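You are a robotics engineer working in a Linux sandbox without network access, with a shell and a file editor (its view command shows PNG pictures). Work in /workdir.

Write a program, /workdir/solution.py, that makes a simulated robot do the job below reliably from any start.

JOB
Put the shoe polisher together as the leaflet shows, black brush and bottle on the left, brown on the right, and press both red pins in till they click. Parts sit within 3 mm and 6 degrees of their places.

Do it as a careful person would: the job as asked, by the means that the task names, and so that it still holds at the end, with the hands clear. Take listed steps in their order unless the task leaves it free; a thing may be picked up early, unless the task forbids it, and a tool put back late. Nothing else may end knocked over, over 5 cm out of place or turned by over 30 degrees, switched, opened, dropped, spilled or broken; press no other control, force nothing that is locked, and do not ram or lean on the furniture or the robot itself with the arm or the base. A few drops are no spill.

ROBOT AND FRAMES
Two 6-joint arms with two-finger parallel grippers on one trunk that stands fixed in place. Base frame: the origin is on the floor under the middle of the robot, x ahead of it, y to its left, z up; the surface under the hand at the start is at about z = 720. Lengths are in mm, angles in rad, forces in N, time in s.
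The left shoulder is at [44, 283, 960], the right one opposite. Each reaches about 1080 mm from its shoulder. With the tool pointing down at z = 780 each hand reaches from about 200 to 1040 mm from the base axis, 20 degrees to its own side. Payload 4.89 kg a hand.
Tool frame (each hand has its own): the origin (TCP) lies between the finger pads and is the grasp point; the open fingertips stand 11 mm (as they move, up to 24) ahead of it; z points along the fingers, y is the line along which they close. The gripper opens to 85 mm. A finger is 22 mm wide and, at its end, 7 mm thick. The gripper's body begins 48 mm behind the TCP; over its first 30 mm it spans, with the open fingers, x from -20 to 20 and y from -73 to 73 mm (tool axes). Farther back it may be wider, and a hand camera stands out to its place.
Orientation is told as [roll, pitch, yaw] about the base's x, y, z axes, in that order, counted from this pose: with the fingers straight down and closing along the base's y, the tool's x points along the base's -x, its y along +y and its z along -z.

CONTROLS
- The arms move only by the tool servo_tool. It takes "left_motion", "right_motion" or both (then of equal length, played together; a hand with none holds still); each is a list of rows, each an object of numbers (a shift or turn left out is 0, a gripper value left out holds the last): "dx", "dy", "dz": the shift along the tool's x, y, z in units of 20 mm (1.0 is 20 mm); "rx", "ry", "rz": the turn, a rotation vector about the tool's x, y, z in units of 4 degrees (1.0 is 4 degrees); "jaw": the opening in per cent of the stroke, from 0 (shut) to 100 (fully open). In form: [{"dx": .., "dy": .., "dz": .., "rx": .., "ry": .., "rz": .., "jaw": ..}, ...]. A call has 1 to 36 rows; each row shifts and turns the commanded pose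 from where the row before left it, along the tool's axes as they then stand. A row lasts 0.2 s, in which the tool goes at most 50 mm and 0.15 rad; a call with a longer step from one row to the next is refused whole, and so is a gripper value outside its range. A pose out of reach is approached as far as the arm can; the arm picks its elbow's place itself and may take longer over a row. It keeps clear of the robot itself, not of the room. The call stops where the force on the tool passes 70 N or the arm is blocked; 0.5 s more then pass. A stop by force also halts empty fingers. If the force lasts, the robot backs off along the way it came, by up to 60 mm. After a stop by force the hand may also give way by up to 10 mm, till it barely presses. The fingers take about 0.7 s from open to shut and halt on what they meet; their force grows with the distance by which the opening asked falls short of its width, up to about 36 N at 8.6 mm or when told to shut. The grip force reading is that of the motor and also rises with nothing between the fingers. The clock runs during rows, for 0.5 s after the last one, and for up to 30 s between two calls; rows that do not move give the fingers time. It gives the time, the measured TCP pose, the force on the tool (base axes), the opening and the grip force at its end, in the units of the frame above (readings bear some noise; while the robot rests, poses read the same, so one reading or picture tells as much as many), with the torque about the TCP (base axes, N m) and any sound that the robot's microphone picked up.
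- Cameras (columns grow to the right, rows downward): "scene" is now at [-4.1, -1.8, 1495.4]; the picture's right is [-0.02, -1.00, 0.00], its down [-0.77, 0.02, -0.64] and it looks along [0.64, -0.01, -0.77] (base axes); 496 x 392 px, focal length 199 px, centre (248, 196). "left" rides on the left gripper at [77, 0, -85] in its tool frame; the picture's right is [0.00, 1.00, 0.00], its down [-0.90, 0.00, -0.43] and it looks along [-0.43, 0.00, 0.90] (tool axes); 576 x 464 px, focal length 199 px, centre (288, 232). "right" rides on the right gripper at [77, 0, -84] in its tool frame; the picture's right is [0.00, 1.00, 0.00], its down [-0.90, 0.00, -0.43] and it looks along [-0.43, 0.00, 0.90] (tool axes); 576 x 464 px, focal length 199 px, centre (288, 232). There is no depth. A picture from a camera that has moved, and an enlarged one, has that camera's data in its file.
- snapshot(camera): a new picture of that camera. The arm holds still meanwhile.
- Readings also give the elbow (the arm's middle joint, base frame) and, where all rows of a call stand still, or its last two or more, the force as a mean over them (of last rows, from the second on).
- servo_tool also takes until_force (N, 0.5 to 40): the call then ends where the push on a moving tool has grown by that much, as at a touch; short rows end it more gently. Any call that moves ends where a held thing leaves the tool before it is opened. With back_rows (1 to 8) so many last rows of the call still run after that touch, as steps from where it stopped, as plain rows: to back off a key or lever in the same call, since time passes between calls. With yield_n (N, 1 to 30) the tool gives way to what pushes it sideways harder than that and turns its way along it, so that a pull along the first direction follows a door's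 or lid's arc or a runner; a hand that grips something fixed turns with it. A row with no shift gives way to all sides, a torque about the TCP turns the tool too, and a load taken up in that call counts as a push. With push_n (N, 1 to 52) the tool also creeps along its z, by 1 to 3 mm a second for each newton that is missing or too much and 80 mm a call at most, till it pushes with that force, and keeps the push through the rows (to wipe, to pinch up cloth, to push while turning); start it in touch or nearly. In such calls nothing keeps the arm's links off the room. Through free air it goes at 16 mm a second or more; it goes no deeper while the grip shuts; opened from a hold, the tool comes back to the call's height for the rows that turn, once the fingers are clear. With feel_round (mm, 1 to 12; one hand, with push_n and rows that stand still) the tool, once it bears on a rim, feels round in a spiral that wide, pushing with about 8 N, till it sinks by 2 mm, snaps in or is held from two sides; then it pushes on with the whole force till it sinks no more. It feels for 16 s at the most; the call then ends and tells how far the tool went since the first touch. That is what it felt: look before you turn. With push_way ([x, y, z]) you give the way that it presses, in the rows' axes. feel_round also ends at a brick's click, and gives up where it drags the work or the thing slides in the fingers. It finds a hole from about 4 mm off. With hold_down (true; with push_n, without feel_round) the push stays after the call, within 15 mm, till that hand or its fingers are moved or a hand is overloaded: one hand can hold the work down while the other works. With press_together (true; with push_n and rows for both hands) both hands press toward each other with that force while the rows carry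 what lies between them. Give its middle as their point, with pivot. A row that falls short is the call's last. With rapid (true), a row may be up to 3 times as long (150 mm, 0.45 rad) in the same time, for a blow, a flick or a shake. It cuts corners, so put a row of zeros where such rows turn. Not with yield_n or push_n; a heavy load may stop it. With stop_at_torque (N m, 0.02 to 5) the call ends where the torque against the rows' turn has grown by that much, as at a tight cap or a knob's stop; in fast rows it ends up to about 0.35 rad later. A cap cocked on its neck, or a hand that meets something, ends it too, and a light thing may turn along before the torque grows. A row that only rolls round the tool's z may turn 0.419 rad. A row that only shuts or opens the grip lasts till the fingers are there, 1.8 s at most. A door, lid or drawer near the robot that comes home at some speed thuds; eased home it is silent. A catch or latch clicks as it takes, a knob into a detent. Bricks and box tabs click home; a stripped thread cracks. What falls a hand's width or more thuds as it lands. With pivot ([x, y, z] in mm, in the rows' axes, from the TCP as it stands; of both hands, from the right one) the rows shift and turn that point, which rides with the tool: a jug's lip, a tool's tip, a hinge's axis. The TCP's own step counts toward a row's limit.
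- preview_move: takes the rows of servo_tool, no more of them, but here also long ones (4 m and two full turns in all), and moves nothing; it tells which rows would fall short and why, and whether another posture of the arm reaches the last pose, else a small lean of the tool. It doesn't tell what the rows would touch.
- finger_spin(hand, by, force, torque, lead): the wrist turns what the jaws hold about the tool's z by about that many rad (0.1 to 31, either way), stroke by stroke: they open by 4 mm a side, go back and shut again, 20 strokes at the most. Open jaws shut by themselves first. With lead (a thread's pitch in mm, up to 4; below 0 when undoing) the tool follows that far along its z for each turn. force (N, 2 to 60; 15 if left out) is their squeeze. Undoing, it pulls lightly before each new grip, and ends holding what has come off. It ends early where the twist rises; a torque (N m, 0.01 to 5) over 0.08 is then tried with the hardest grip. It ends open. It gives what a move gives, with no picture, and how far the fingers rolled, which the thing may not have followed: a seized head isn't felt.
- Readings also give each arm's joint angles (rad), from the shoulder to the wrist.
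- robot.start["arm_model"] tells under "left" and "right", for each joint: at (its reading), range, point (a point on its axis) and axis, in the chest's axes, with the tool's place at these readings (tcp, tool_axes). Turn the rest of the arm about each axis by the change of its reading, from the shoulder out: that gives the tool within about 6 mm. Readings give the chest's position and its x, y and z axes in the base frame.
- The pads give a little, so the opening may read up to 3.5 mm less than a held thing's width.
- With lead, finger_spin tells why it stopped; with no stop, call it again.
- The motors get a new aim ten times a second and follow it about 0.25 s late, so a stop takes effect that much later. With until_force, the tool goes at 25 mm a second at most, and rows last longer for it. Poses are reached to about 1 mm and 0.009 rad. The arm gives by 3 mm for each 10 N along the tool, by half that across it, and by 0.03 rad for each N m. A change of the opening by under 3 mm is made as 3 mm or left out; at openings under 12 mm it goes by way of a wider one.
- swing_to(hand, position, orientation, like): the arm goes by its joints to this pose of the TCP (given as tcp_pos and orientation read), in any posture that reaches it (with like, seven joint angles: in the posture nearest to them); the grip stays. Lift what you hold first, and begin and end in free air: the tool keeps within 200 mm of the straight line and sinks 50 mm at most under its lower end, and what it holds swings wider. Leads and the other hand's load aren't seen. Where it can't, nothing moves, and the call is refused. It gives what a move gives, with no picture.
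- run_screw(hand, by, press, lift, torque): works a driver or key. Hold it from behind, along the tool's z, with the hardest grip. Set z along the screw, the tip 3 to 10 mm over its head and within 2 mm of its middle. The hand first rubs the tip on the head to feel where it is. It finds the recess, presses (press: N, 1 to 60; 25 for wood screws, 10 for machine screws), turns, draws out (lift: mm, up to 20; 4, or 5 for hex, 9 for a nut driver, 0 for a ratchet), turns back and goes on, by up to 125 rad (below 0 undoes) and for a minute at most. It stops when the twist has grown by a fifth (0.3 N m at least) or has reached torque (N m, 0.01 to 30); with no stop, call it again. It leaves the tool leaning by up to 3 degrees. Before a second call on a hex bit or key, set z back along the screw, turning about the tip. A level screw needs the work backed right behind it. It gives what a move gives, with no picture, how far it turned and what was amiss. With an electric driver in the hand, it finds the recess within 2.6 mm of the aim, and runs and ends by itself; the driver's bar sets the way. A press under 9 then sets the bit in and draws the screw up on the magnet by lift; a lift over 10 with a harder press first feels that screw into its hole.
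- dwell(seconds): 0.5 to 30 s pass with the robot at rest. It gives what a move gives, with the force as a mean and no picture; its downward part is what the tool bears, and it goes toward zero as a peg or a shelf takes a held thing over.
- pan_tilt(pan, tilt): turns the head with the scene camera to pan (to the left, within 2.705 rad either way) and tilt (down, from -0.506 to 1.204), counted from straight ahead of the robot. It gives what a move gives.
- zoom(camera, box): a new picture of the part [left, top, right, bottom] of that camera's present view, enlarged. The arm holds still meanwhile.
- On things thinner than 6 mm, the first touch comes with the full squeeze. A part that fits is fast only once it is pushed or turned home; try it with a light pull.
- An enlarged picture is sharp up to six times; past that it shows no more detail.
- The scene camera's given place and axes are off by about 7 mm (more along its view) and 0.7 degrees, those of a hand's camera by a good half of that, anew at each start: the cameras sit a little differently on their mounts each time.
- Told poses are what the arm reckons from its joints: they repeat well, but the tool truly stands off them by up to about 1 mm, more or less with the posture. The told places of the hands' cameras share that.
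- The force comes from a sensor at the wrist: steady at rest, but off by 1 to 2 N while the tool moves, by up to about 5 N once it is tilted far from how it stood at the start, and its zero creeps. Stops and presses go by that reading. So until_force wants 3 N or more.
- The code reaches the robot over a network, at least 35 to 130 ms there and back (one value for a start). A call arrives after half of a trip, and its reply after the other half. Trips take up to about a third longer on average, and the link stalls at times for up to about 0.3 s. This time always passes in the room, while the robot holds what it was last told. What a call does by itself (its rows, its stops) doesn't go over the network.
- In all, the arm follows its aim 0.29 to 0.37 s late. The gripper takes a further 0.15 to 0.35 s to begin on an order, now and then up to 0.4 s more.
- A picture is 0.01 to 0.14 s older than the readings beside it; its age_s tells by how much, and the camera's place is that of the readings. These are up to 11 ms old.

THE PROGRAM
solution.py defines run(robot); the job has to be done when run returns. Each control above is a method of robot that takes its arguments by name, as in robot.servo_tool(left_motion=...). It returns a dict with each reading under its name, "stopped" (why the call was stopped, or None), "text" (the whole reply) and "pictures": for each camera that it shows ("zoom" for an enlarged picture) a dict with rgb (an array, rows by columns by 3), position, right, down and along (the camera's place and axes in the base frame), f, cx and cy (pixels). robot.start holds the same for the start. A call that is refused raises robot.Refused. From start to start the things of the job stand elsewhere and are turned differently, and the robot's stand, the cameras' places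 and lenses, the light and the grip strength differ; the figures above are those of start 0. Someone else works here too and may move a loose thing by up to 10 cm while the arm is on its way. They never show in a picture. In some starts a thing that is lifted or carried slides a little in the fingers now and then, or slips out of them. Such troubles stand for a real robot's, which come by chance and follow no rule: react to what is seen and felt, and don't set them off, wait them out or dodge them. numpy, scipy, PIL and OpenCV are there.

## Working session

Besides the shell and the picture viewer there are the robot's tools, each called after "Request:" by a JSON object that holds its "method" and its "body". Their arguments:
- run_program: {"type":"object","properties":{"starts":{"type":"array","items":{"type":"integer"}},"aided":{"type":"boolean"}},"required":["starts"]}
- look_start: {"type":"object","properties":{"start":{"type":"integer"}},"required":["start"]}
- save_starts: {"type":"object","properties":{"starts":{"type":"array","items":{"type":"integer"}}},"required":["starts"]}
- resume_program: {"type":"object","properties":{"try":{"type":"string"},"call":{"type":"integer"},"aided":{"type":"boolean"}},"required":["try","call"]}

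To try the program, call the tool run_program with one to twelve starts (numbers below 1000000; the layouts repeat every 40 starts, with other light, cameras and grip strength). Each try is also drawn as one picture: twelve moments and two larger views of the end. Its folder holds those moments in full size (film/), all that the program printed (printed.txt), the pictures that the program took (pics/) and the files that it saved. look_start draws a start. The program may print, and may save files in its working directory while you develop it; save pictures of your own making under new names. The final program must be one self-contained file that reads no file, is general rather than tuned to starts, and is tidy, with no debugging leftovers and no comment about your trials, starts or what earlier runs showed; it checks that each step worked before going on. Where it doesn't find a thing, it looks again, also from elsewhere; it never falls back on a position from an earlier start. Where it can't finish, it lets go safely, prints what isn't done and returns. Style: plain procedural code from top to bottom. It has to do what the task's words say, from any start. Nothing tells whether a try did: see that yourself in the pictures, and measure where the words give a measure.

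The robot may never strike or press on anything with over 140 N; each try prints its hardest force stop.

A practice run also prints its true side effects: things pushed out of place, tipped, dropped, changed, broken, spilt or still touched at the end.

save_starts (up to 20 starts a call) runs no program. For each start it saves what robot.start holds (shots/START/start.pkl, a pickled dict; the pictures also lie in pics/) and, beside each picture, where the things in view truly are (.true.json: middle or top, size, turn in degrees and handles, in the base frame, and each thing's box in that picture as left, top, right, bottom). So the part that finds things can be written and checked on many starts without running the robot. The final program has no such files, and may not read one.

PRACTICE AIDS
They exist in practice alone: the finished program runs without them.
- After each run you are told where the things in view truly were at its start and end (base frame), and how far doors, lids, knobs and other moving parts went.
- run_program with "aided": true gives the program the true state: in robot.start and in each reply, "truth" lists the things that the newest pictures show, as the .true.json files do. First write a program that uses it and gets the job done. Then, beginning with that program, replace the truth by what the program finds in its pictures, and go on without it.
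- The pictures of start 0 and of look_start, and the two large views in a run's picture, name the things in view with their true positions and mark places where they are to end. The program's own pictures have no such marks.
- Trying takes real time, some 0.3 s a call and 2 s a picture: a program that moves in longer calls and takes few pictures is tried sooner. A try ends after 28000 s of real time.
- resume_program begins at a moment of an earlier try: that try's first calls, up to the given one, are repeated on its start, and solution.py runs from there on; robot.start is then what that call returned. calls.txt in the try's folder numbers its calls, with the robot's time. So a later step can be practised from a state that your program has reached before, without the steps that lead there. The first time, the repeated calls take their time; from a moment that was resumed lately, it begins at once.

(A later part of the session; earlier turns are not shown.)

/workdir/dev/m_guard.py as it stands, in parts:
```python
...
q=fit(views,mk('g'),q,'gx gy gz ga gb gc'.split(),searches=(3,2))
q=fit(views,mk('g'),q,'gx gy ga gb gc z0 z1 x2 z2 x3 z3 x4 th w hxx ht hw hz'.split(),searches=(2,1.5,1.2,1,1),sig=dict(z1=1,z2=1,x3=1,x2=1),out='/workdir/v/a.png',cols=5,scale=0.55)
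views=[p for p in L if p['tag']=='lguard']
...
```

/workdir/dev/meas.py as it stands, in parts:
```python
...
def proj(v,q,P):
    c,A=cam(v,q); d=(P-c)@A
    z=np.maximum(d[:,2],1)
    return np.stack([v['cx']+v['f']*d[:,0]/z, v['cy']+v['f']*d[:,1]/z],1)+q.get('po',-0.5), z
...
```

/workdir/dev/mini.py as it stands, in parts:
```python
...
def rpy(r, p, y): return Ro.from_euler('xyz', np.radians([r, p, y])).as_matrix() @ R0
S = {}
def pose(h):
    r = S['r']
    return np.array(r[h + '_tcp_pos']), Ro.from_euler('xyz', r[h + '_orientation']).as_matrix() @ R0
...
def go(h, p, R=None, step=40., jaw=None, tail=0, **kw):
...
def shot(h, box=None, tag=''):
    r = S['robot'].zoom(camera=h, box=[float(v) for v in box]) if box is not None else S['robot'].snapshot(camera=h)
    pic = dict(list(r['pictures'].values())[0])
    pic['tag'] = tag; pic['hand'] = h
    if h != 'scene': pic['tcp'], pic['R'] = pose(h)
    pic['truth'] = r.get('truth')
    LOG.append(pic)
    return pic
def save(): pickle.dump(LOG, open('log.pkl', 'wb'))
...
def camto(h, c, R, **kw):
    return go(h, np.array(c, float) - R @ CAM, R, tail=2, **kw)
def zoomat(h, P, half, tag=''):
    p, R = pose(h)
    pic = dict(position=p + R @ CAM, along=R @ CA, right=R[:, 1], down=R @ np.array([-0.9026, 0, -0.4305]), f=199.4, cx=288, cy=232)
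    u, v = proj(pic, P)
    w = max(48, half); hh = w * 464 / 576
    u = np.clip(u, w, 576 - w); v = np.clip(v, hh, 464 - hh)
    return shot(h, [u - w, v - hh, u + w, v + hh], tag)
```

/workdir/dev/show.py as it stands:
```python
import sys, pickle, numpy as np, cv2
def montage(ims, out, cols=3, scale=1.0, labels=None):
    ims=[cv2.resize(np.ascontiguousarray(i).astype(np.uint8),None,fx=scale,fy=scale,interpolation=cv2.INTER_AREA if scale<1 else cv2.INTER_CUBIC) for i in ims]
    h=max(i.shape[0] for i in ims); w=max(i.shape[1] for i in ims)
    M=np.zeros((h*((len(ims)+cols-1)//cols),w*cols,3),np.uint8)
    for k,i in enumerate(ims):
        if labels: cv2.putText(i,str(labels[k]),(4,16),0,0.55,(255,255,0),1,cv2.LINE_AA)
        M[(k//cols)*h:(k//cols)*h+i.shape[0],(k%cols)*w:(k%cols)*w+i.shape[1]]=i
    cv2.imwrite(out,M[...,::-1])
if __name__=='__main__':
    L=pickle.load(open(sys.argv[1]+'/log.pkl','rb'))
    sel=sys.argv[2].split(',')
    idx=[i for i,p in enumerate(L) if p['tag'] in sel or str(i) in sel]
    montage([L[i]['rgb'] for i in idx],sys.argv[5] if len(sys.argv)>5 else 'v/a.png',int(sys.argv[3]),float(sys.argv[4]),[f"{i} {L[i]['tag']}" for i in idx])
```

View /workdir/v/b.png

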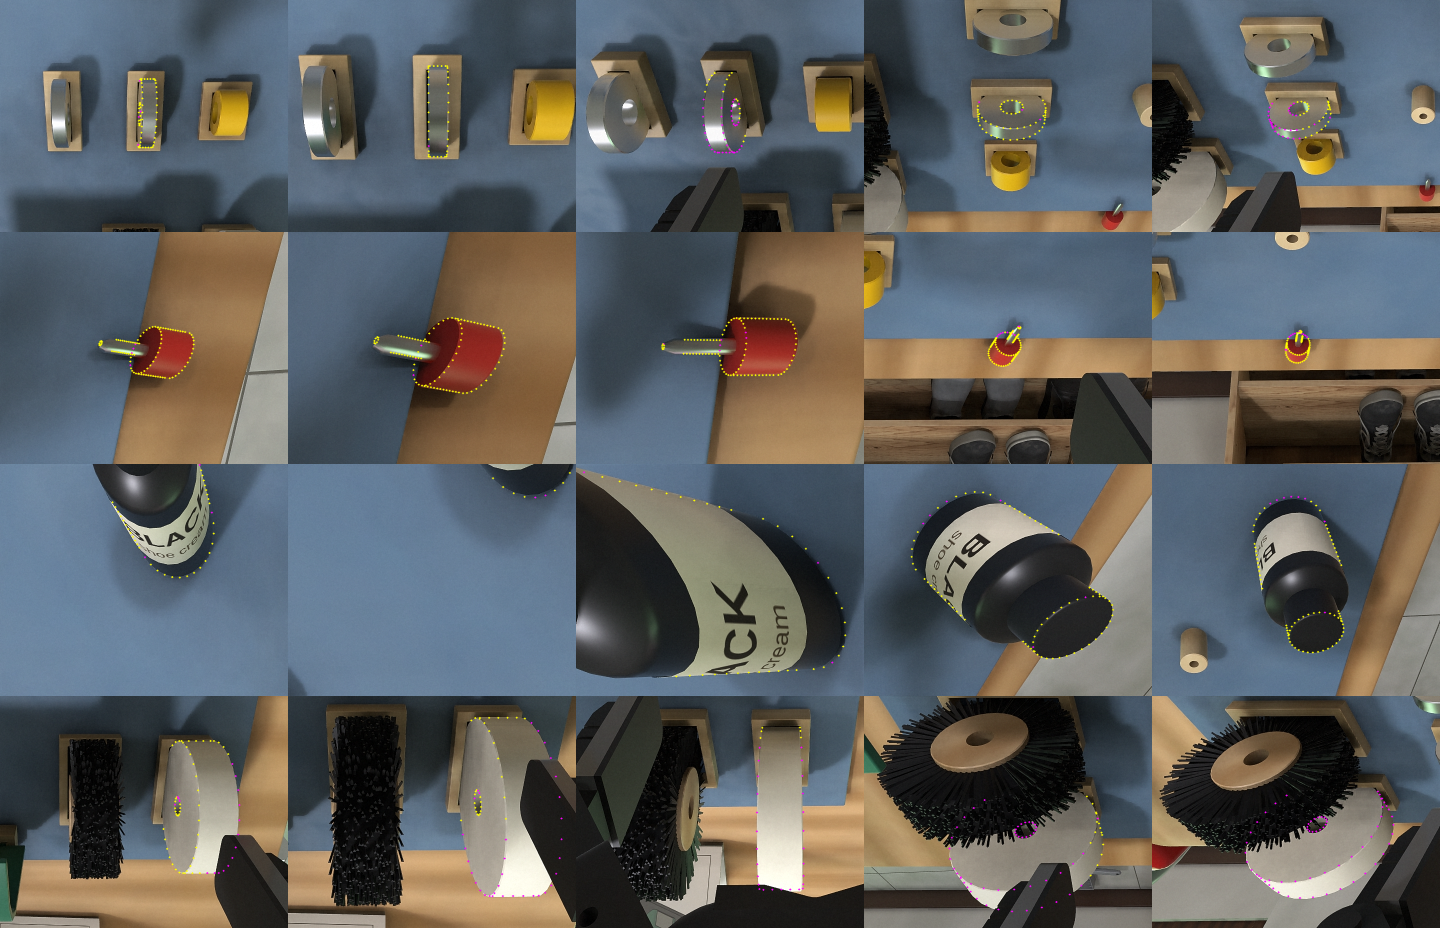

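```bash
cd /workdir
cp dev/mini.py solution.py; cat >> solution.py <<'EOF'
def run(robot):
    S['robot'] = robot; S['r'] = robot.start
    go('left', [600, 200, 1000], rpy(0, 0, 0), tail=3)
    print('small steps')
    for d in [0.3]*8 + [-0.3]*8:
        r = robot.servo_tool(left_motion=[{'dx': d/20, 'dz': d/20, 'dy': d/20}]); S['r'] = r
        print(r['left_tcp_pos'], r['left_orientation'], r['time_s'])
    for k in range(3):
        r = robot.servo_tool(left_motion=[{'dx': 0}]); S['r'] = r
        print('still', r['left_tcp_pos'], r['left_orientation'], r['time_s'])
    camto('right', [600, -200, 1080], rpy(0, -55, 90))
    for yaw, jaw in ((0, 85), (0, 0), (90, 85), (90, 60), (90, 38), (90, 14), (90, 0)):
        go('left', [600, 200, 1000], rpy(0, 0, yaw), tail=5, jaw=jaw)
        p = zoomat('right', [600, 200, 1060], 70, 'grip'); p['other'] = pose('left')
        if jaw == 85:
            p = zoomat('right', [600, 200, 1150], 160, 'arm'); p['other'] = pose('left')
        shot('left', None, 'own')
    save()
EOF
```

```text
(no output)
```

Request:
{"method": "run_program", "body": {"starts": [0], "aided": true}}

```text
start 0: the program ran to its end; ended at 42 s after 44 calls; force stops 0; side effects: none; picture: runs/006_start0/film.png
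truly, at the start (base frame, mm): metal flange middle [585.0, 220.0, 747.0], turned 0.0 degrees; black brush wheel middle [695.0, 265.0, 772.0], turned 0.0 degrees; yellow spacer middle [585.0, 320.0, 742.0], turned 180.0 degrees; felt buff middle [695.0, 332.0, 771.0], turned 0.0 degrees; metal flange middle [585.0, 270.0, 747.0], turned 0.0 degrees; green splash guard middle [719.0, 173.0, 789.0], turned -90.0 degrees; black cream bottle middle [459.0, 200.0, 766.0], turned 112.0 degrees; metal flange middle [585.0, -360.0, 747.0], turned 0.0 degrees; brown brush wheel middle [695.0, -406.0, 772.0], turned 0.0 degrees; yellow spacer middle [585.0, -460.0, 742.0], turned 180.0 degrees; felt buff middle [695.0, -472.0, 771.0], turned 0.0 degrees; metal flange middle [585.0, -410.0, 747.0], turned 0.0 degrees; green splash guard middle [703.0, -315.0, 736.0], turned 10.0 degrees; brown cream bottle middle [534.0, -320.0, 766.0], turned -96.0 degrees; red locking pin middle [502.0, 380.0, 731.0], turned -177.0 degrees; red locking pin middle [497.0, -440.0, 736.0], turned 18.0 degrees
truly, at the end (base frame, mm): metal flange middle [585.0, 220.0, 747.0], turned 0.0 degrees; black brush wheel middle [695.0, 265.0, 772.0], turned 0.0 degrees; yellow spacer middle [585.0, 320.0, 742.0], turned 180.0 degrees; felt buff middle [695.0, 332.0, 771.0], turned 0.0 degrees; metal flange middle [585.0, 270.0, 747.0], turned 0.0 degrees; green splash guard middle [719.0, 173.0, 789.0], turned -90.0 degrees; black cream bottle middle [459.0, 200.0, 766.0], turned 112.0 degrees; brown brush wheel middle [695.0, -406.0, 772.0], turned 0.0 degrees; felt buff middle [695.0, -472.0, 771.0], turned 0.0 degrees; metal flange middle [585.0, -410.0, 747.0], turned 0.0 degrees; green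 splash guard middle [703.0, -315.0, 736.0], turned 10.0 degrees; brown cream bottle middle [534.0, -320.0, 766.0], turned -96.0 degrees; red locking pin middle [502.0, 380.0, 731.0], turned -177.0 degrees; shoe polisher middle [600.0, -70.0, 777.0], turned -90.0 degrees; blue work board middle [590.0, -70.0, 735.0], turned -90.0 degrees; leaflet middle [924.0, 64.0, 853.0], turned -93.0 degrees
left t 1.9 err [-0.5  0.3 -0.1] [0. 0. 0.] F [0.2, -0.2, 0.6] T [0.03, 0.04, 0.01] gap 85.0 0.0 None [] None
small steps
[599.5, 200.3, 999.9] [0.0, 0.0, 0.0] 2.8
[599.4, 201.0, 998.7] [0.0, 0.0, 0.0] 3.7
[599.5, 200.9, 998.8] [0.0, 0.0, 0.0] 4.6
[598.4, 200.9, 998.8] [0.0, 0.0, 0.0] 5.5
[598.5, 202.1, 997.9] [0.0, 0.0, 0.0] 6.4
[598.5, 202.0, 997.9] [0.0, 0.0, 0.0] 7.3
[597.4, 202.0, 998.1] [0.0, 0.0, 0.0] 8.2
[597.5, 202.1, 998.1] [0.0, 0.0, 0.0] 9.1
[597.5, 202.1, 998.1] [0.0, 0.0, 0.0] 10.0
[597.4, 202.0, 998.1] [0.0, 0.0, 0.0] 10.9
[598.5, 202.1, 998.0] [0.0, 0.0, 0.0] 11.8
[598.3, 201.0, 998.9] [0.0, 0.0, 0.0] 12.7
[598.3, 201.1, 998.9] [0.0, 0.0, 0.0] 13.6
[599.5, 201.0, 999.0] [0.0, 0.0, 0.0] 14.5
[599.6, 200.0, 999.9] [0.0, 0.0, 0.0] 15.5
[599.6, 200.1, 999.8] [0.0, 0.0, 0.0] 16.4
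still [599.6, 200.0, 999.8] [0.0, 0.0, 0.0] 17.2
still [599.6, 200.1, 999.8] [0.0, 0.0, 0.0] 18.2
still [599.6, 200.0, 999.8] [0.0, 0.0, 0.0] 19.1
right t 23.0 err [0.4 0.2 0.4] [ 0.    0.13 -0.03] F [0.9, 0.4, 0.3] T [-0.09, 0.14, 0.14] gap 85.0 0.0 None [] None
left t 24.9 err [-0.1  0.1 -0.3] [0. 0. 0.] F [0.3, -0.4, -0.2] T [0.07, 0.04, 0.0] gap 85.0 0.1 None [] None
left t 28.1 err [-0.1  0.3  0.7] [0. 0. 0.] F [0.1, -0.3, 0.0] T [0.05, 0.02, -0.02] gap 0.0 25.3 None [] None
left t 32.7 err [-0.5  0.  -1.1] [ 0.    0.11 -0.22] F [0.2, -0.3, -0.3] T [0.05, 0.03, 0.01] gap 85.0 0.0 None [] None
left t 35.0 err [0.8 0.  0.3] [-0.    0.11  0.3 ] F [0.5, -0.1, -0.2] T [0.01, 0.07, 0.01] gap 60.5 0.0 None [] None
left t 37.2 err [-0.4  0.1  0.3] [-0.   -0.4  -0.22] F [0.2, -0.4, 0.2] T [0.07, 0.03, -0.01] gap 38.2 0.1 None [] None
left t 39.4 err [ 0.1  0.1 -0.3] [ 0.    0.06 -0.22] F [0.3, -0.1, 0.5] T [0.04, 0.03, -0.01] gap 14.4 0.1 None [] None
left t 41.5 err [ 0.1  0.1 -0.3] [-0.    0.06  0.3 ] F [0.1, 0.0, 0.1] T [0.01, 0.04, -0.01] gap 0.0 26.5 None [] None
```

```bash
cd /workdir/dev; cat > m_grip.py <<'EOF'
from meas import *
L=pickle.load(open('/workdir/runs/006_start0/log.pkl','rb'))
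def rect(v,xs,zs,k,step):
    p,R=v['other']
    X,Z=np.meshgrid(np.arange(xs[0],xs[1],1/k),np.arange(zs[1],zs[0],-1/k))
    P=np.stack([p[0]+X.ravel(),np.full(X.size,p[1]),p[2]+Z.ravel()],1); u=proj(v,{},P)[0].astype(np.float32)
    im=cv2.remap(v['rgb'],u[:,0].reshape(X.shape),u[:,1].reshape(X.shape),cv2.INTER_CUBIC); im=(255*(im/255.)**0.5).astype(np.uint8)
    for x in range(xs[0],xs[1],step): im[::3,int((x-xs[0])*k)]=(255,0,0); cv2.putText(im,str(x),(int((x-xs[0])*k)+2,12),0,0.35,(255,255,0))
    for z in range(zs[1],zs[0],-step): im[int((zs[1]-z)*k),::3]=(255,0,0); cv2.putText(im,str(z),(2,int((zs[1]-z)*k)-2),0,0.35,(255,255,0))
    return im
G=[p for p in L if p['tag']=='grip']; A=[p for p in L if p['tag']=='arm']
montage([rect(v,(-120,80),(-40,160),2.1,20) for v in G]+[rect(A[0],(-200,200),(-40,360),1.05,40)],'/workdir/v/a.png',4,1)
EOF
python3 m_grip.py
```

```text
(no output)
```

View /workdir/v/a.png

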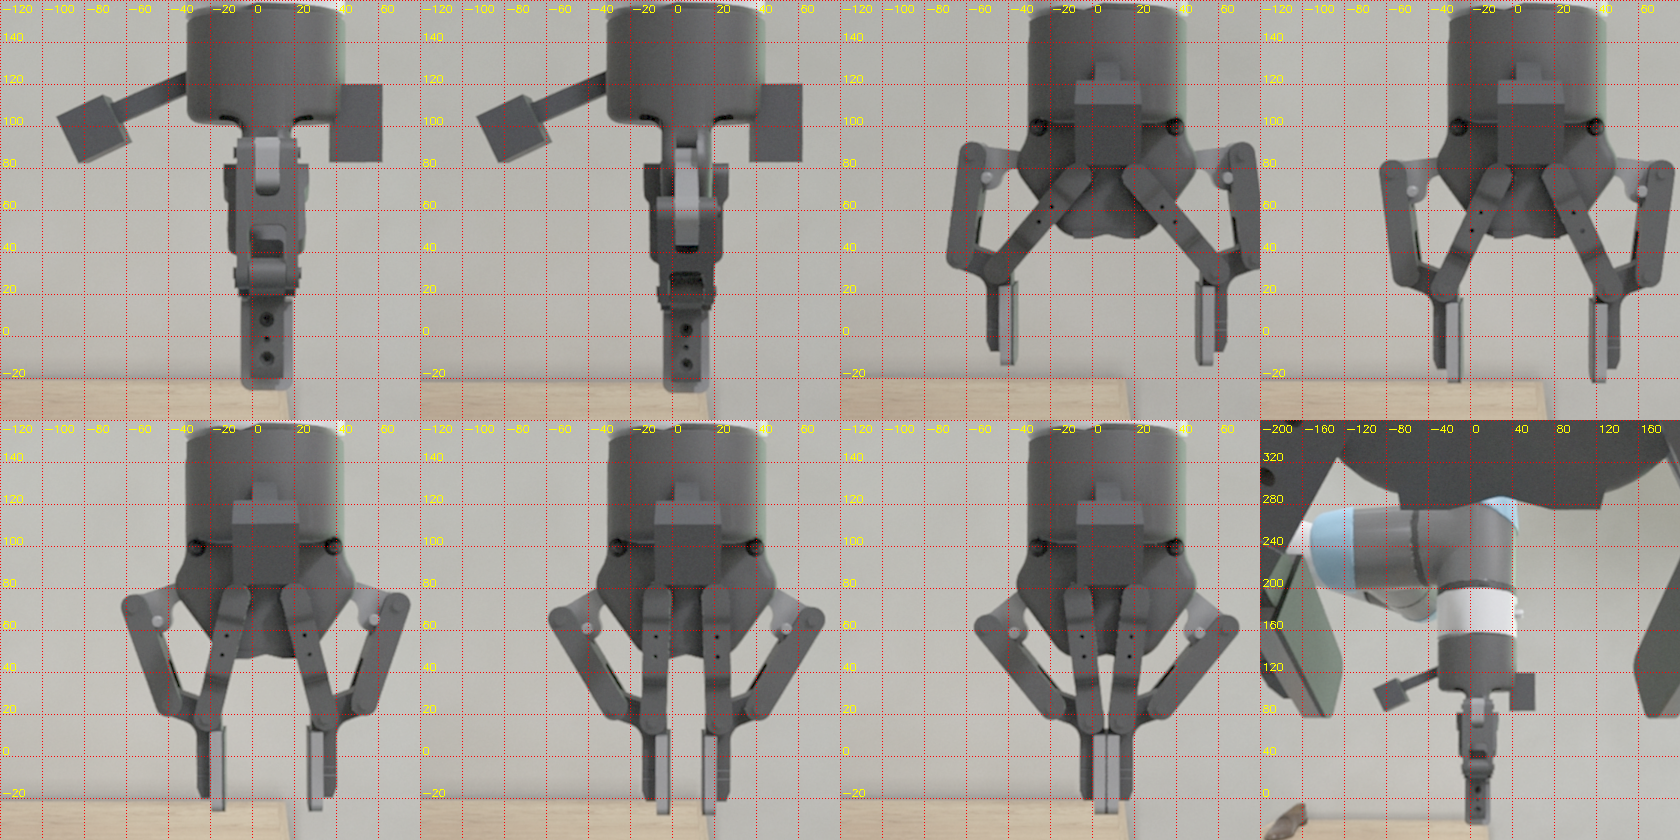

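```bash
cd /workdir
mkdir -p src; cat > src/10_base.py <<'EOF'
"""Assembles the shoe polisher in the leaflet's order.

Both hand cameras are calibrated on the polisher. Every part is found by fitting
its shape to pictures, gripped in a way that is checked against a model of the
table, measured again in the fingers, fitted by feel and checked in its place.
Lengths are in mm, angles in rad unless a name says degrees.
"""
import cv2
import numpy as np
from scipy.spatial.transform import Rotation

HANDS = ('left', 'right')
SIDE = {'left': 1, 'right': -1}
X, Y, Z = np.eye(3)
DOWN = np.diag([-1.0, 1.0, -1.0])

state = {}


# ---------------------------------------------------------------- geometry

def vec(*values):
    return np.array(values, float)


def unit(v):
    return v / np.maximum(np.linalg.norm(v, axis=-1, keepdims=True), 1e-9)


def turn(axis, degrees):
    return Rotation.from_rotvec(np.radians(degrees) * np.asarray(axis, float)).as_matrix()


def exp(rotvec):
    return Rotation.from_rotvec(rotvec).as_matrix()


def log(matrix):
    return Rotation.from_matrix(matrix).as_rotvec()


def swing(a, b):
    """The shortest rotation that takes direction a to direction b."""
    axis = np.cross(a, b)
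    if np.linalg.norm(axis) < 1e-6:
        return np.eye(3) if a @ b > 0 else turn(unit(np.cross(a, vec(0.3, 0.5, 0.8))), 180)
    return exp(unit(axis) * np.arctan2(np.linalg.norm(axis), a @ b))


def frame(position=(0, 0, 0), axes=np.eye(3)):
    pose = np.eye(4)
    pose[:3, :3], pose[:3, 3] = axes, position
    return pose


def inv(pose):
    return frame(-pose[:3, :3].T @ pose[:3, 3], pose[:3, :3].T)


def apply(pose, points):
    return np.asarray(points, float) @ pose[:3, :3].T + pose[:3, 3]


def shifted(pose, shift):
    return frame(pose[:3, 3] + shift, pose[:3, :3])


def degrees_between(a, b):
    return np.degrees(np.arccos(np.clip(unit(a) @ unit(b), -1, 1)))


EOF
cat > src/20_motion.py <<'EOF'
# ---------------------------------------------------------------- arm

SHOULDER = vec(60, 420, 960)
WRIST_OFFSET, UPPER_ARM, FOREARM, WRIST_LINK, TOOL_LENGTH = 134, 425, 392, 100, 242


def posture(hand, pose):
    """Wrist roll and the arm's joint places for a tool pose, or None if it is out of easy reach."""
    mirror = vec(1, SIDE[hand], 1)
    along, across = pose[:3, 2] * mirror, pose[:3, 0] * mirror
    wrist = pose[:3, 3] * mirror - TOOL_LENGTH * along
    offset = wrist - SHOULDER
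    radius = np.hypot(offset[0], offset[1])
    if radius < 210 or wrist[0] < 190:
        return None
    bearing = np.arctan2(offset[1], offset[0]) + np.arcsin(WRIST_OFFSET / radius)
    ahead, normal = vec(np.cos(bearing), np.sin(bearing), 0), vec(-np.sin(bearing), np.cos(bearing), 0)
    link = np.cross(along, normal)
    if np.linalg.norm(link) < 0.4:
        return None
    link = unit(link)
    knuckle = wrist - WRIST_LINK * link + WRIST_OFFSET * normal
    out, up = (knuckle - SHOULDER) @ ahead, knuckle[2] - SHOULDER[2]
    span = np.hypot(out, up)
    if not 230 < span < UPPER_ARM + FOREARM - 8 or out < 60:
        return None
    lift = np.arctan2(up, out) + np.arccos((UPPER_ARM ** 2 + span ** 2 - FOREARM ** 2) / (2 * UPPER_ARM * span))
    elbow = SHOULDER + UPPER_ARM * (np.cos(lift) * ahead + np.sin(lift) * Z)
    roll = np.arctan2(np.cross(link, across) @ along, -link @ across)
    if abs(roll) > 2.97:
        return None
    return {'roll': roll, 'bearing': bearing,
            'joints': np.array([wrist, wrist - WRIST_LINK * link, knuckle, elbow]) * mirror}


def tool(hand):
    """The measured pose of a tool."""
    reply = state['reply']
    axes = Rotation.from_euler('xyz', reply[hand + '_orientation']).as_matrix() @ DOWN
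    return frame(reply[hand + '_tcp_pos'], axes)


def gap(hand):
    return state['reply'][hand + '_finger_gap']


def force(hand):
    return np.array(state['reply'][hand + '_contact_force'])


def between(hand, start, end, step=35.0, step_degrees=7.0):
    """Poses on the straight way from start to end; the wrist rolls the way its joint allows."""
    lean = [log(swing(-Z, pose[:3, 2])) for pose in (start, end)]
    upright = [exp(-tilt) @ pose[:3, :3] @ DOWN for tilt, pose in zip(lean, (start, end))]
    yaw = [np.arctan2(axes[1, 0], axes[0, 0]) for axes in upright]
    spin = (yaw[1] - yaw[0] + np.pi) % (2 * np.pi) - np.pi
    arms = [posture(hand, pose) for pose in (start, end)]
    if all(arms):
        wanted = SIDE[hand] * sum(sign * (arm['roll'] + arm['bearing']) for sign, arm in zip((-1, 1), arms))
        spin += 2 * np.pi * np.round((wanted - spin) / (2 * np.pi))
    shift = end[:3, 3] - start[:3, 3]
    angle = np.degrees(np.hypot(spin, np.linalg.norm(lean[1] - lean[0])))
    count = int(np.ceil(max(np.linalg.norm(shift) / step, angle / step_degrees, 0.5)))
    return [frame(start[:3, 3] + t * shift,
                  exp(lean[0] + t * (lean[1] - lean[0])) @ exp(Z * (yaw[0] + t * spin)) @ DOWN)
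            for t in np.arange(1, count + 1) / count]


def play(hand, poses, opening=None, **options):
    """Runs the tool through closely spaced poses and keeps track of its commanded pose."""
    for first in range(0, len(poses), 36):
        rows, aim = [], state['aim'][hand]
        for pose in poses[first:first + 36]:
            step = inv(aim) @ pose
            values = [*step[:3, 3] / 20, *np.degrees(log(step[:3, :3])) / 4]
            rows.append(dict(zip(('dx', 'dy', 'dz', 'rx', 'ry', 'rz'), (round(float(v), 5) for v in values))))
            aim = pose
        if opening is not None:
            rows[0]['jaw'] = float(np.clip(opening / 0.85, 0, 100))
        reply = state['reply'] = state['robot'].servo_tool(**{hand + '_motion': rows}, **options)
        state['heard'] += reply['text'].lower()
        now = tool(hand)
        if reply['stopped'] or 'push_n' in options or 'yield_n' in options:
            state['aim'][hand] = now
            return reply['stopped']
        if np.linalg.norm(force(hand)) < 4:
            miss, twist = now[:3, 3] - aim[:3, 3], log(now[:3, :3] @ aim[:3, :3].T)
            aim = frame(aim[:3, 3] + miss - np.clip(miss, -0.55, 0.55),
                        exp(twist - np.clip(twist, -0.005, 0.005)) @ aim[:3, :3])
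        state['aim'][hand] = aim
    return None


def move(hand, *targets, step=35.0, opening=None, rest=0, **options):
    """Goes through the target poses in straight lines; returns why it stopped early, if it did."""
    poses = [state['aim'][hand]]
    for target in targets:
        poses += between(hand, poses[-1], target, step)
    return play(hand, poses[1:] + poses[-1:] * rest, opening, **options)


def set_jaw(hand, opening):
    rows = 3 + int(abs(opening - gap(hand)) / 22)
    return play(hand, [state['aim'][hand]] * rows, opening)


def begin(robot):
    state.clear()
    state.update(robot=robot, reply=robot.start, heard='')
    state['aim'] = {hand: tool(hand) for hand in HANDS}


EOF
cat > dev/dbg.py <<'EOF'
import pickle
LOG = []
def say(h, label=''):
    r = state['reply']; t = tool(h)
    extra = [l for l in r['text'].split('\n') if not l.startswith(('left', 'right', 'chest', 'head', 'time_s'))]
    print(f"{label:12s} t{r['time_s']} p{np.round(t[:3,3],1)} F{r[h+'_contact_force']} T{r[h+'_torque']} gap {gap(h)} {r[h+'_gripper_force']} {extra}")
def snap(h, P=None, half=80, tag=''):
    rb = state['robot']
    if P is None: r = rb.snapshot(camera=h)
    else:
        q = apply(inv(tool(h)), P) - vec(77, 0, -85); z = q @ vec(-0.4305, 0, 0.9026)
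        u, v = 288 + 199.4 * q[1] / z, 232 + 199.4 * (q @ vec(-0.9026, 0, -0.4305)) / z
        w = half; hh = w * 464 / 576; u = np.clip(u, w, 576 - w); v = np.clip(v, hh, 464 - hh)
        r = rb.zoom(camera=h, box=[float(a) for a in (u - w, v - hh, u + w, v + hh)])
    pic = dict(list(r['pictures'].values())[0]); pic.update(tag=tag, hand=h, truth=r.get('truth'))
    if h != 'scene': t = tool(h); pic.update(tcp=t[:3, 3], R=t[:3, :3], gap=gap(h))
    LOG.append(pic); return r.get('truth')
def tr(name, near, h='scene'):
    T = [t for t in snap(h) if name in t['name']]; LOG.pop()
    if not T: print('   truth', name, 'not seen'); return None
    t = min(T, key=lambda t: np.linalg.norm(np.array(t['centre']) - near)); print('   truth', t['name'], t['centre'], t['yaw'], t['tilt']); return t
def save(): pickle.dump(LOG, open('log.pkl', 'wb'))
def P(p, yaw=0, roll=0, pitch=0): return frame(p, turn(X, roll) @ turn(Y, pitch) @ turn(Z, yaw) @ DOWN)
def tipz(g): return 11 + np.sqrt(57.15**2 - (g/2 - 5.2)**2) - 43.3
EOF
cat src/10_base.py src/20_motion.py dev/dbg.py > solution.py; cat >> solution.py <<'EOF'
def run(robot):
    begin(robot); h = 'left'
    print(posture('left', tool('left')), posture('right', tool('right')))
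    M = vec(700, -70, 730.2); ax = M + vec(0.2, 0, 66)
    def ring(name, c, r, w, home, rim, off=0):
        c = vec(*c)
        if rim: G = P(c + vec(0, off, tipz(2*r) - 5), yaw=-90); op = 2*r + 12
        else: G = P(c + vec(0, 0, tipz(w) + 20), yaw=0); op = w + 14
        move(h, shifted(G, Z * 130), opening=op); move(h, G, step=20); say(h, name)
        set_jaw(h, 0); say(h, 'grip'); snap(h, c, 90, 'grip')
        move(h, shifted(G, Z * 100), step=20, rest=3); say(h, 'lift'); snap(h, c + Z * 100, 90, 'held')
        A = shifted(G, ax + Y * (179.5 + w / 2 + 5) - c)
        move(h, shifted(A, Z * 60), A, step=25, rest=3); say(h, 'front'); snap(h, ax + Y * 180, 90, 'front')
        move(h, shifted(A, -Y * 25), step=4, until_force=10); say(h, 'on')
        B = shifted(G, ax + Y * (home - 3) - c)
        move(h, B, step=5, until_force=10); say(h, 'home'); print('   y of ring', tool(h)[1, 3] - off - M[1], 'home', home)
        move(h, shifted(state['aim'][h], Y * 1)); say(h, 'relax')
        set_jaw(h, (2*r + 10) if rim else w + 5); say(h, 'open')
        move(h, shifted(state['aim'][h], Z * 100), step=20); say(h, 'up')
        tr(name, ax + Y * home, h)
    ring('flange', (685.3, 220, 748.4), 18.4, 8, 78, True, 5)
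    ring('brush', (795.3, 265, 773.8), 43.5, 30, 97, False)
    ring('spacer', (685.3, 320, 742.7), 12.6, 16, 120, True, 8)
    ring('buff', (795.3, 332, 771.8), 41.5, 22, 139, False)
    ring('flange', (685.3, 270, 748.4), 18.4, 8, 154, True, 11)
    snap(h, ax + Y * 130, 90, 'end')
    save()
EOF
```

```text
(no output)
```

Request:
{"method": "run_program", "body": {"starts": [2], "aided": true}}

```text
start 2: the program ran to its end; ended at 114 s after 71 calls; force stops 0; side effects: none; picture: runs/007_start2/film.png
truly, at the start (base frame, mm): metal flange middle [685.0, 220.0, 747.0], turned 0.0 degrees; black brush wheel middle [795.0, 265.0, 772.0], turned 0.0 degrees; yellow spacer middle [685.0, 320.0, 742.0], turned 180.0 degrees; felt buff middle [795.0, 332.0, 771.0], turned 0.0 degrees; metal flange middle [685.0, 270.0, 747.0], turned 0.0 degrees; green splash guard middle [819.0, 173.0, 789.0], turned -90.0 degrees; black cream bottle middle [529.0, 171.0, 766.0], turned 147.0 degrees; metal flange middle [685.0, -360.0, 747.0], turned 0.0 degrees; brown brush wheel middle [795.0, -405.0, 772.0], turned 0.0 degrees; yellow spacer middle [685.0, -460.0, 742.0], turned 180.0 degrees; felt buff middle [795.0, -472.0, 771.0], turned 0.0 degrees; metal flange middle [685.0, -410.0, 747.0], turned 0.0 degrees; green splash guard middle [819.0, -313.0, 789.0], turned -90.0 degrees; brown cream bottle middle [645.0, -299.0, 766.0], turned -48.0 degrees; red locking pin middle [597.0, 330.0, 736.0], turned -81.0 degrees; red locking pin middle [604.0, -384.0, 736.0], turned 151.0 degrees
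truly, at the end (base frame, mm): metal flange middle [700.0, 8.0, 795.0], turned 180.0 degrees; black brush wheel middle [700.0, 27.0, 795.0], turned 0.0 degrees; felt buff middle [700.0, 69.0, 795.0], turned 0.0 degrees; metal flange middle [700.0, 84.0, 795.0], turned 0.0 degrees; green splash guard middle [819.0, 153.0, 799.0], turned -89.0 degrees; black cream bottle middle [529.0, 171.0, 766.0], turned 147.0 degrees; metal flange middle [685.0, -360.0, 747.0], turned 0.0 degrees; brown brush wheel middle [795.0, -405.0, 772.0], turned 0.0 degrees; yellow spacer middle [685.0, -460.0, 742.0], turned 180.0 degrees; felt buff middle [795.0, -472.0, 771.0], turned 0.0 degrees; metal flange middle [685.0, -410.0, 747.0], turned 0.0 degrees; green splash guard middle [819.0, -313.0, 789.0], turned -90.0 degrees; brown cream bottle middle [645.0, -299.0, 766.0], turned -48.0 degrees; red locking pin middle [604.0, -384.0, 736.0], turned 151.0 degrees; shoe polisher middle [700.0, -70.0, 777.0], turned -90.0 degrees; blue work board middle [690.0, -70.0, 735.0], turned -90.0 degrees
0.4, 0.2] T[-0.05, -0.06, 0.0] gap 25.2 23.5 []
on           t63.2 p[700.4 105.2 815.3] F[-0.9, 1.1, -0.2] T[-0.15, -0.08, 0.0] gap 25.2 24.0 []
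home         t66.0 p[700.3  57.8 815. ] F[-1.2, 7.4, 1.1] T[-0.16, -0.01, -0.02] gap 25.2 23.7 []
   y of ring 119.8 home 120
relax        t66.9 p[700.3  57.8 814.9] F[-0.9, 7.1, 0.9] T[-0.11, 0.01, -0.02] gap 25.2 23.9 []
open         t68.8 p[700.3  57.9 814.8] F[-0.3, 1.2, 0.2] T[-0.19, -0.03, 0.0] gap 35.3 0.0 []
up           t70.5 p[700.5  55.7 915.2] F[-0.4, 1.9, -0.8] T[-0.27, -0.07, -0.01] gap 35.3 0.0 []
   truth yellow spacer [700.0, 50.0, 795.0] 180.0 90
buff         t75.8 p[795.2 331.6 816.7] F[-0.1, 1.4, 0.1] T[-0.19, -0.02, 0.0] gap 35.3 0.0 []
grip         t77.7 p[795.3 331.6 816.6] F[-0.1, 1.2, 0.2] T[-0.14, -0.03, 0.0] gap 22.0 23.2 []
lift         t80.0 p[795.1 331.6 916.4] F[-0.3, 0.7, 0.1] T[-0.11, -0.04, 0.0] gap 22.0 23.5 []
front        t84.0 p[700.4 125.8 840.2] F[-0.4, 0.7, -0.2] T[-0.1, -0.06, 0.0] gap 22.0 24.0 []
on           t86.1 p[700.  100.6 840.9] F[0.2, 1.5, 0.8] T[-0.13, -0.01, 0.02] gap 22.0 23.8 []
home         t88.2 p[700.2  68.2 840.8] F[-0.5, 6.6, 0.9] T[-0.02, -0.04, 0.0] gap 22.0 24.0 []
   y of ring 138.2 home 139
relax        t89.1 p[700.2  68.3 840.8] F[-0.3, 4.6, 0.6] T[0.01, -0.02, 0.01] gap 22.0 24.0 []
open         t90.7 p[700.2  67.9 840.9] F[-0.1, 3.6, 0.5] T[-0.16, -0.03, 0.03] gap 26.9 0.0 []
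up           t92.4 p[699.9  67.1 940.3] F[-0.1, 0.6, -0.5] T[-0.09, -0.03, 0.0] gap 27.6 0.1 []
   truth felt buff [700.0, 70.0, 795.0] 0.0 90
flange       t97.8 p[685.2 280.9 765.5] F[-0.2, 0.6, 0.3] T[-0.09, -0.03, 0.0] gap 49.7 0.2 []
grip         t100.1 p[685.2 280.9 765.6] F[-0.3, 0.7, 1.2] T[-0.09, -0.05, 0.01] gap 36.8 24.0 []
lift         t102.6 p[685.2 280.8 866.4] F[0.0, 1.0, -0.5] T[-0.14, 0.01, -0.01] gap 36.8 23.7 []
front        t106.0 p[700.1 129.3 814.8] F[-0.5, 0.6, 0.4] T[-0.08, -0.08, 0.01] gap 36.8 23.5 []
on           t108.2 p[700.  104.7 813.5] F[-0.2, 1.2, -3.1] T[0.02, -0.01, 0.0] gap 36.8 23.4 []
home         t109.5 p[699.8  94.6 813.5] F[-0.1, 8.6, -3.7] T[0.04, 0.02, -0.03] gap 36.8 23.6 []
   y of ring 153.6 home 154
relax        t110.4 p[699.8  94.6 813.5] F[0.4, 6.7, -4.2] T[0.04, 0.0, 0.0] gap 36.8 23.5 []
open         t112.5 p[699.8  94.7 813.4] F[-0.2, 0.4, 0.2] T[-0.06, -0.03, 0.0] gap 46.9 0.1 []
up           t114.1 p[700.1  92.7 914.6] F[-0.1, 1.5, -0.4] T[-0.2, -0.02, 0.0] gap 46.9 0.0 []
   truth metal flange [700.0, 84.0, 795.0] 0.0 90
```

```bash
cd /workdir; head -32 runs/007_start2/printed.txt | cut -c1-170; python3 dev/show.py runs/007_start2 grip,front,end 4 0.7
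```

```text
{'roll': np.float64(0.17597291335307624), 'bearing': np.float64(-0.17597291335307624), 'joints': array([[ 523.4       ,  201.5       , 1352.4       ],
       [ 424.94433193,  219.00661086, 1352.4       ],
       [ 448.40319048,  350.93720608, 1352.4       ],
       [  63.79248022,  419.32565106, 1384.98254358]])} {'roll': np.float64(-0.0016387750381721131), 'bearing': np.float64(0.0016387750381721133), 'joints': array([[ 609.
       [ 509.30013428, -286.73612257, 1248.9       ],
       [ 509.08053852, -420.73594264, 1248.9       ],
       [ 138.81987287, -420.12916816, 1377.62711952]])}
flange       t5.3 p[685.1 224.8 767.2] F[-0.1, 0.3, 0.2] T[-0.04, -0.02, 0.0] gap 49.3 0.1 []
grip         t7.4 p[684.9 224.8 767.2] F[-0.1, 0.1, 0.0] T[-0.01, -0.01, 0.01] gap 36.8 23.8 []
lift         t9.7 p[684.4 224.5 866.8] F[0.3, 0.1, -0.5] T[-0.01, 0.04, -0.01] gap 36.8 23.0 []
front        t12.7 p[700.4 123.8 815.2] F[0.0, 1.3, 0.5] T[-0.18, -0.01, 0.02] gap 36.8 24.0 []
on           t14.8 p[699.7  98.7 815. ] F[0.6, 0.7, 0.1] T[-0.08, 0.08, 0.01] gap 36.8 23.6 []
home         t19.1 p[700.2  12.7 814.8] F[-1.0, 7.3, 1.1] T[-0.02, -0.02, -0.01] gap 36.8 23.6 []
   y of ring 77.7 home 78
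relax        t19.9 p[700.3  12.7 814.8] F[-1.4, 6.9, 0.7] T[-0.06, -0.04, -0.01] gap 36.8 23.6 []
open         t22.1 p[700.2  12.8 814.8] F[0.3, 0.7, 0.3] T[-0.1, 0.04, 0.01] gap 46.9 0.0 []
up           t23.8 p[700.1  11.  915.3] F[-0.2, 0.9, -0.7] T[-0.14, -0.03, -0.01] gap 46.9 0.0 []
   truth metal flange [700.0, 8.0, 795.0] 180.0 90
brush        t29.2 p[795.3 264.7 817.2] F[0.1, 0.7, 0.4] T[-0.1, 0.0, 0.0] gap 44.1 0.1 []
grip         t31.4 p[795.3 264.8 817.2] F[0.3, 0.9, 0.6] T[-0.08, 0.04, 0.01] gap 30.1 24.3 []
lift         t34.0 p[794.9 264.7 917.5] F[-0.3, 0.2, -1.3] T[-0.03, -0.04, -0.02] gap 30.1 24.0 []
front        t37.3 p[700.1 128.6 839.7] F[-0.3, 0.9, -0.3] T[-0.12, -0.04, 0.0] gap 30.1 23.7 []
on           t39.5 p[699.8 104.3 840. ] F[0.5, 0.2, -0.6] T[0.0, 0.01, 0.0] gap 30.1 24.0 []
home         t43.5 p[699.9  26.3 839.8] F[-0.5, 5.8, 0.0] T[0.05, 0.04, -0.03] gap 30.1 24.4 []
   y of ring 96.3 home 97
relax        t44.4 p[699.9  26.4 839.8] F[-0.7, 4.9, -0.7] T[-0.12, -0.01, -0.02] gap 30.1 24.0 []
open         t46.1 p[699.9  25.2 840.1] F[0.6, 0.4, 0.4] T[-0.06, 0.09, 0.01] gap 35.7 0.2 []
up           t47.7 p[699.8  25.5 940.2] F[0.2, 0.8, 0.1] T[-0.09, 0.03, -0.01] gap 35.7 0.0 []
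   truth black brush wheel [700.0, 27.0, 795.0] 0.0 90
spacer       t53.3 p[685.7 328.  761.9] F[-0.3, 0.8, 0.0] T[-0.13, -0.03, 0.02] gap 35.7 0.0 []
grip         t55.2 p[685.6 328.  761.9] F[-0.5, 0.8, -0.2] T[-0.11, -0.06, 0.0] gap 25.2 23.5 []
lift         t57.5 p[685.4 328.6 861.5] F[0.1, 1.2, -0.4] T[-0.17, 0.0, -0.01] gap 25.2 23.4 []
```

View /workdir/v/a.png

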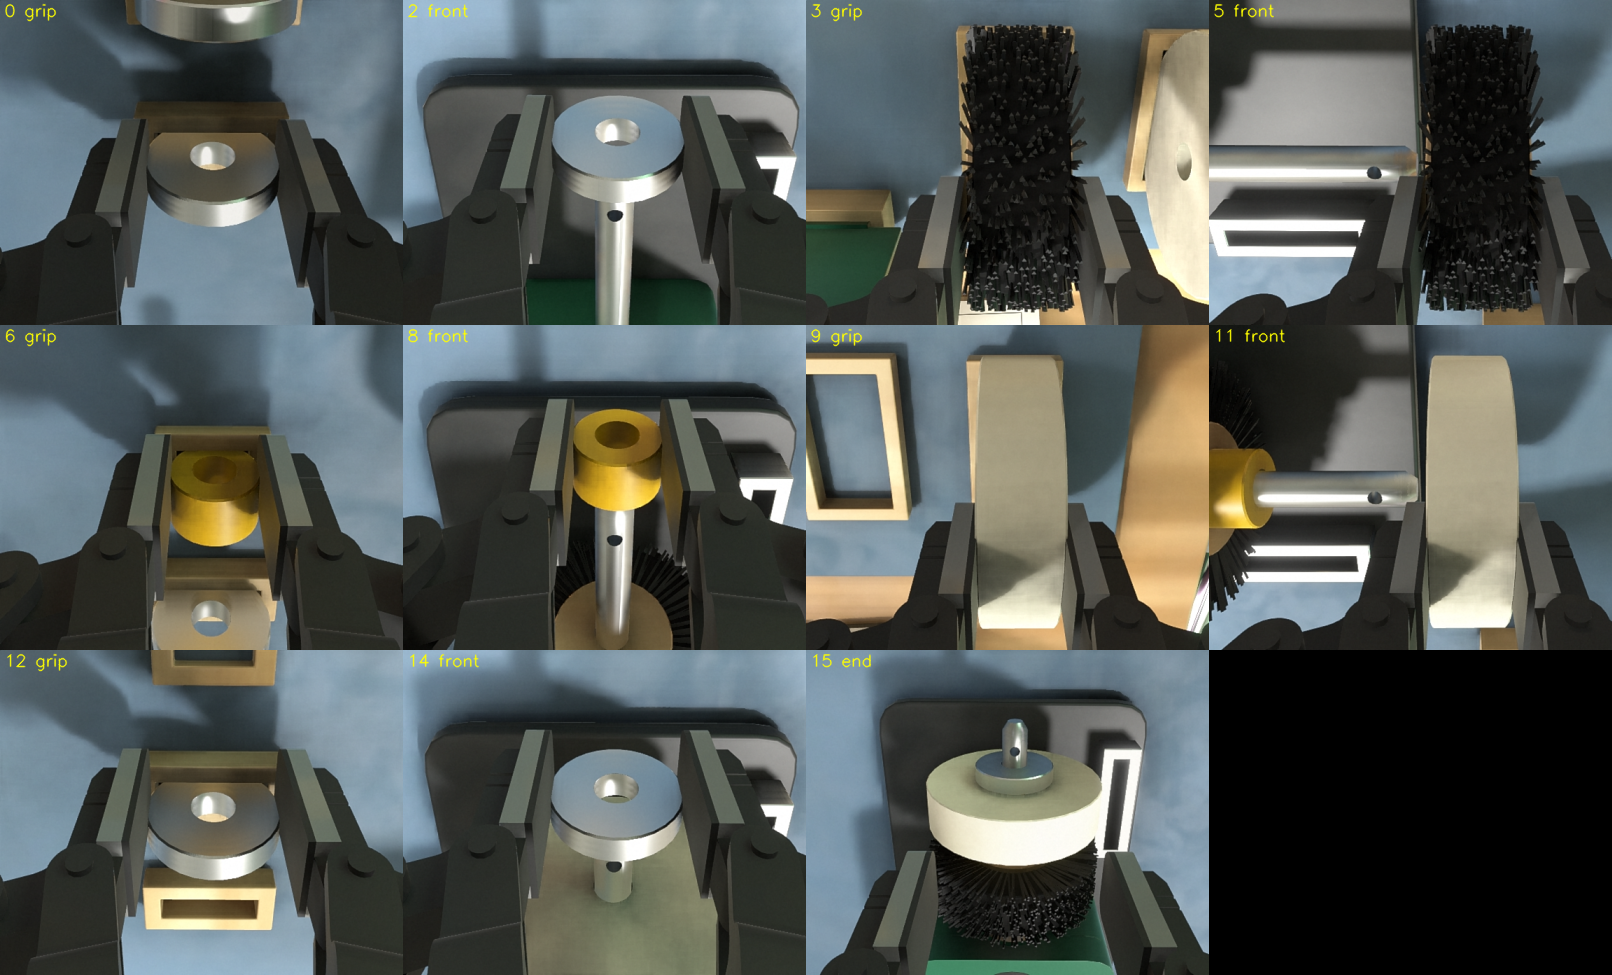

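```bash
cd /workdir; python3 - <<'EOF'
import pickle,glob
L=pickle.load(open('runs/007_start2/log.pkl','rb'))
for i,p in enumerate(L):
    print(i,p['tag'],[(t['centre'],t['yaw'],t['tilt']) for t in p['truth'] if 'guard' in t['name'] and t['centre'][1]>0])
from PIL import Image
print([ (f,Image.open(f).size) for f in sorted(glob.glob('runs/007_start2/film/*'))][:4])
EOF
```

```text
0 grip [([819.0, 173.0, 789.0], -90.0, 2)]
1 held [([819.0, 173.0, 789.0], -90.0, 2)]
2 front [([819.0, 173.0, 789.0], -90.0, 2)]
3 grip [([819.0, 173.0, 789.0], -90.0, 2)]
4 held [([819.0, 173.0, 789.0], -90.0, 2)]
5 front [([819.0, 153.0, 799.0], -89.0, 22)]
6 grip [([819.0, 153.0, 799.0], -89.0, 22)]
7 held [([819.0, 153.0, 799.0], -89.0, 22)]
8 front [([819.0, 153.0, 799.0], -89.0, 22)]
9 grip [([819.0, 153.0, 799.0], -89.0, 22)]
10 held [([819.0, 153.0, 799.0], -89.0, 22)]
11 front [([819.0, 153.0, 799.0], -89.0, 22)]
12 grip [([819.0, 153.0, 799.0], -89.0, 22)]
13 held [([819.0, 153.0, 799.0], -89.0, 22)]
14 front [([819.0, 153.0, 799.0], -89.0, 22)]
15 end [([819.0, 153.0, 799.0], -89.0, 22)]
[('runs/007_start2/film/00_0s.png', (640, 400)), ('runs/007_start2/film/01_13s.png', (640, 400)), ('runs/007_start2/film/02_19s.png', (640, 400)), ('runs/007_start2/film/03_34s.png', (640, 400))]
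```

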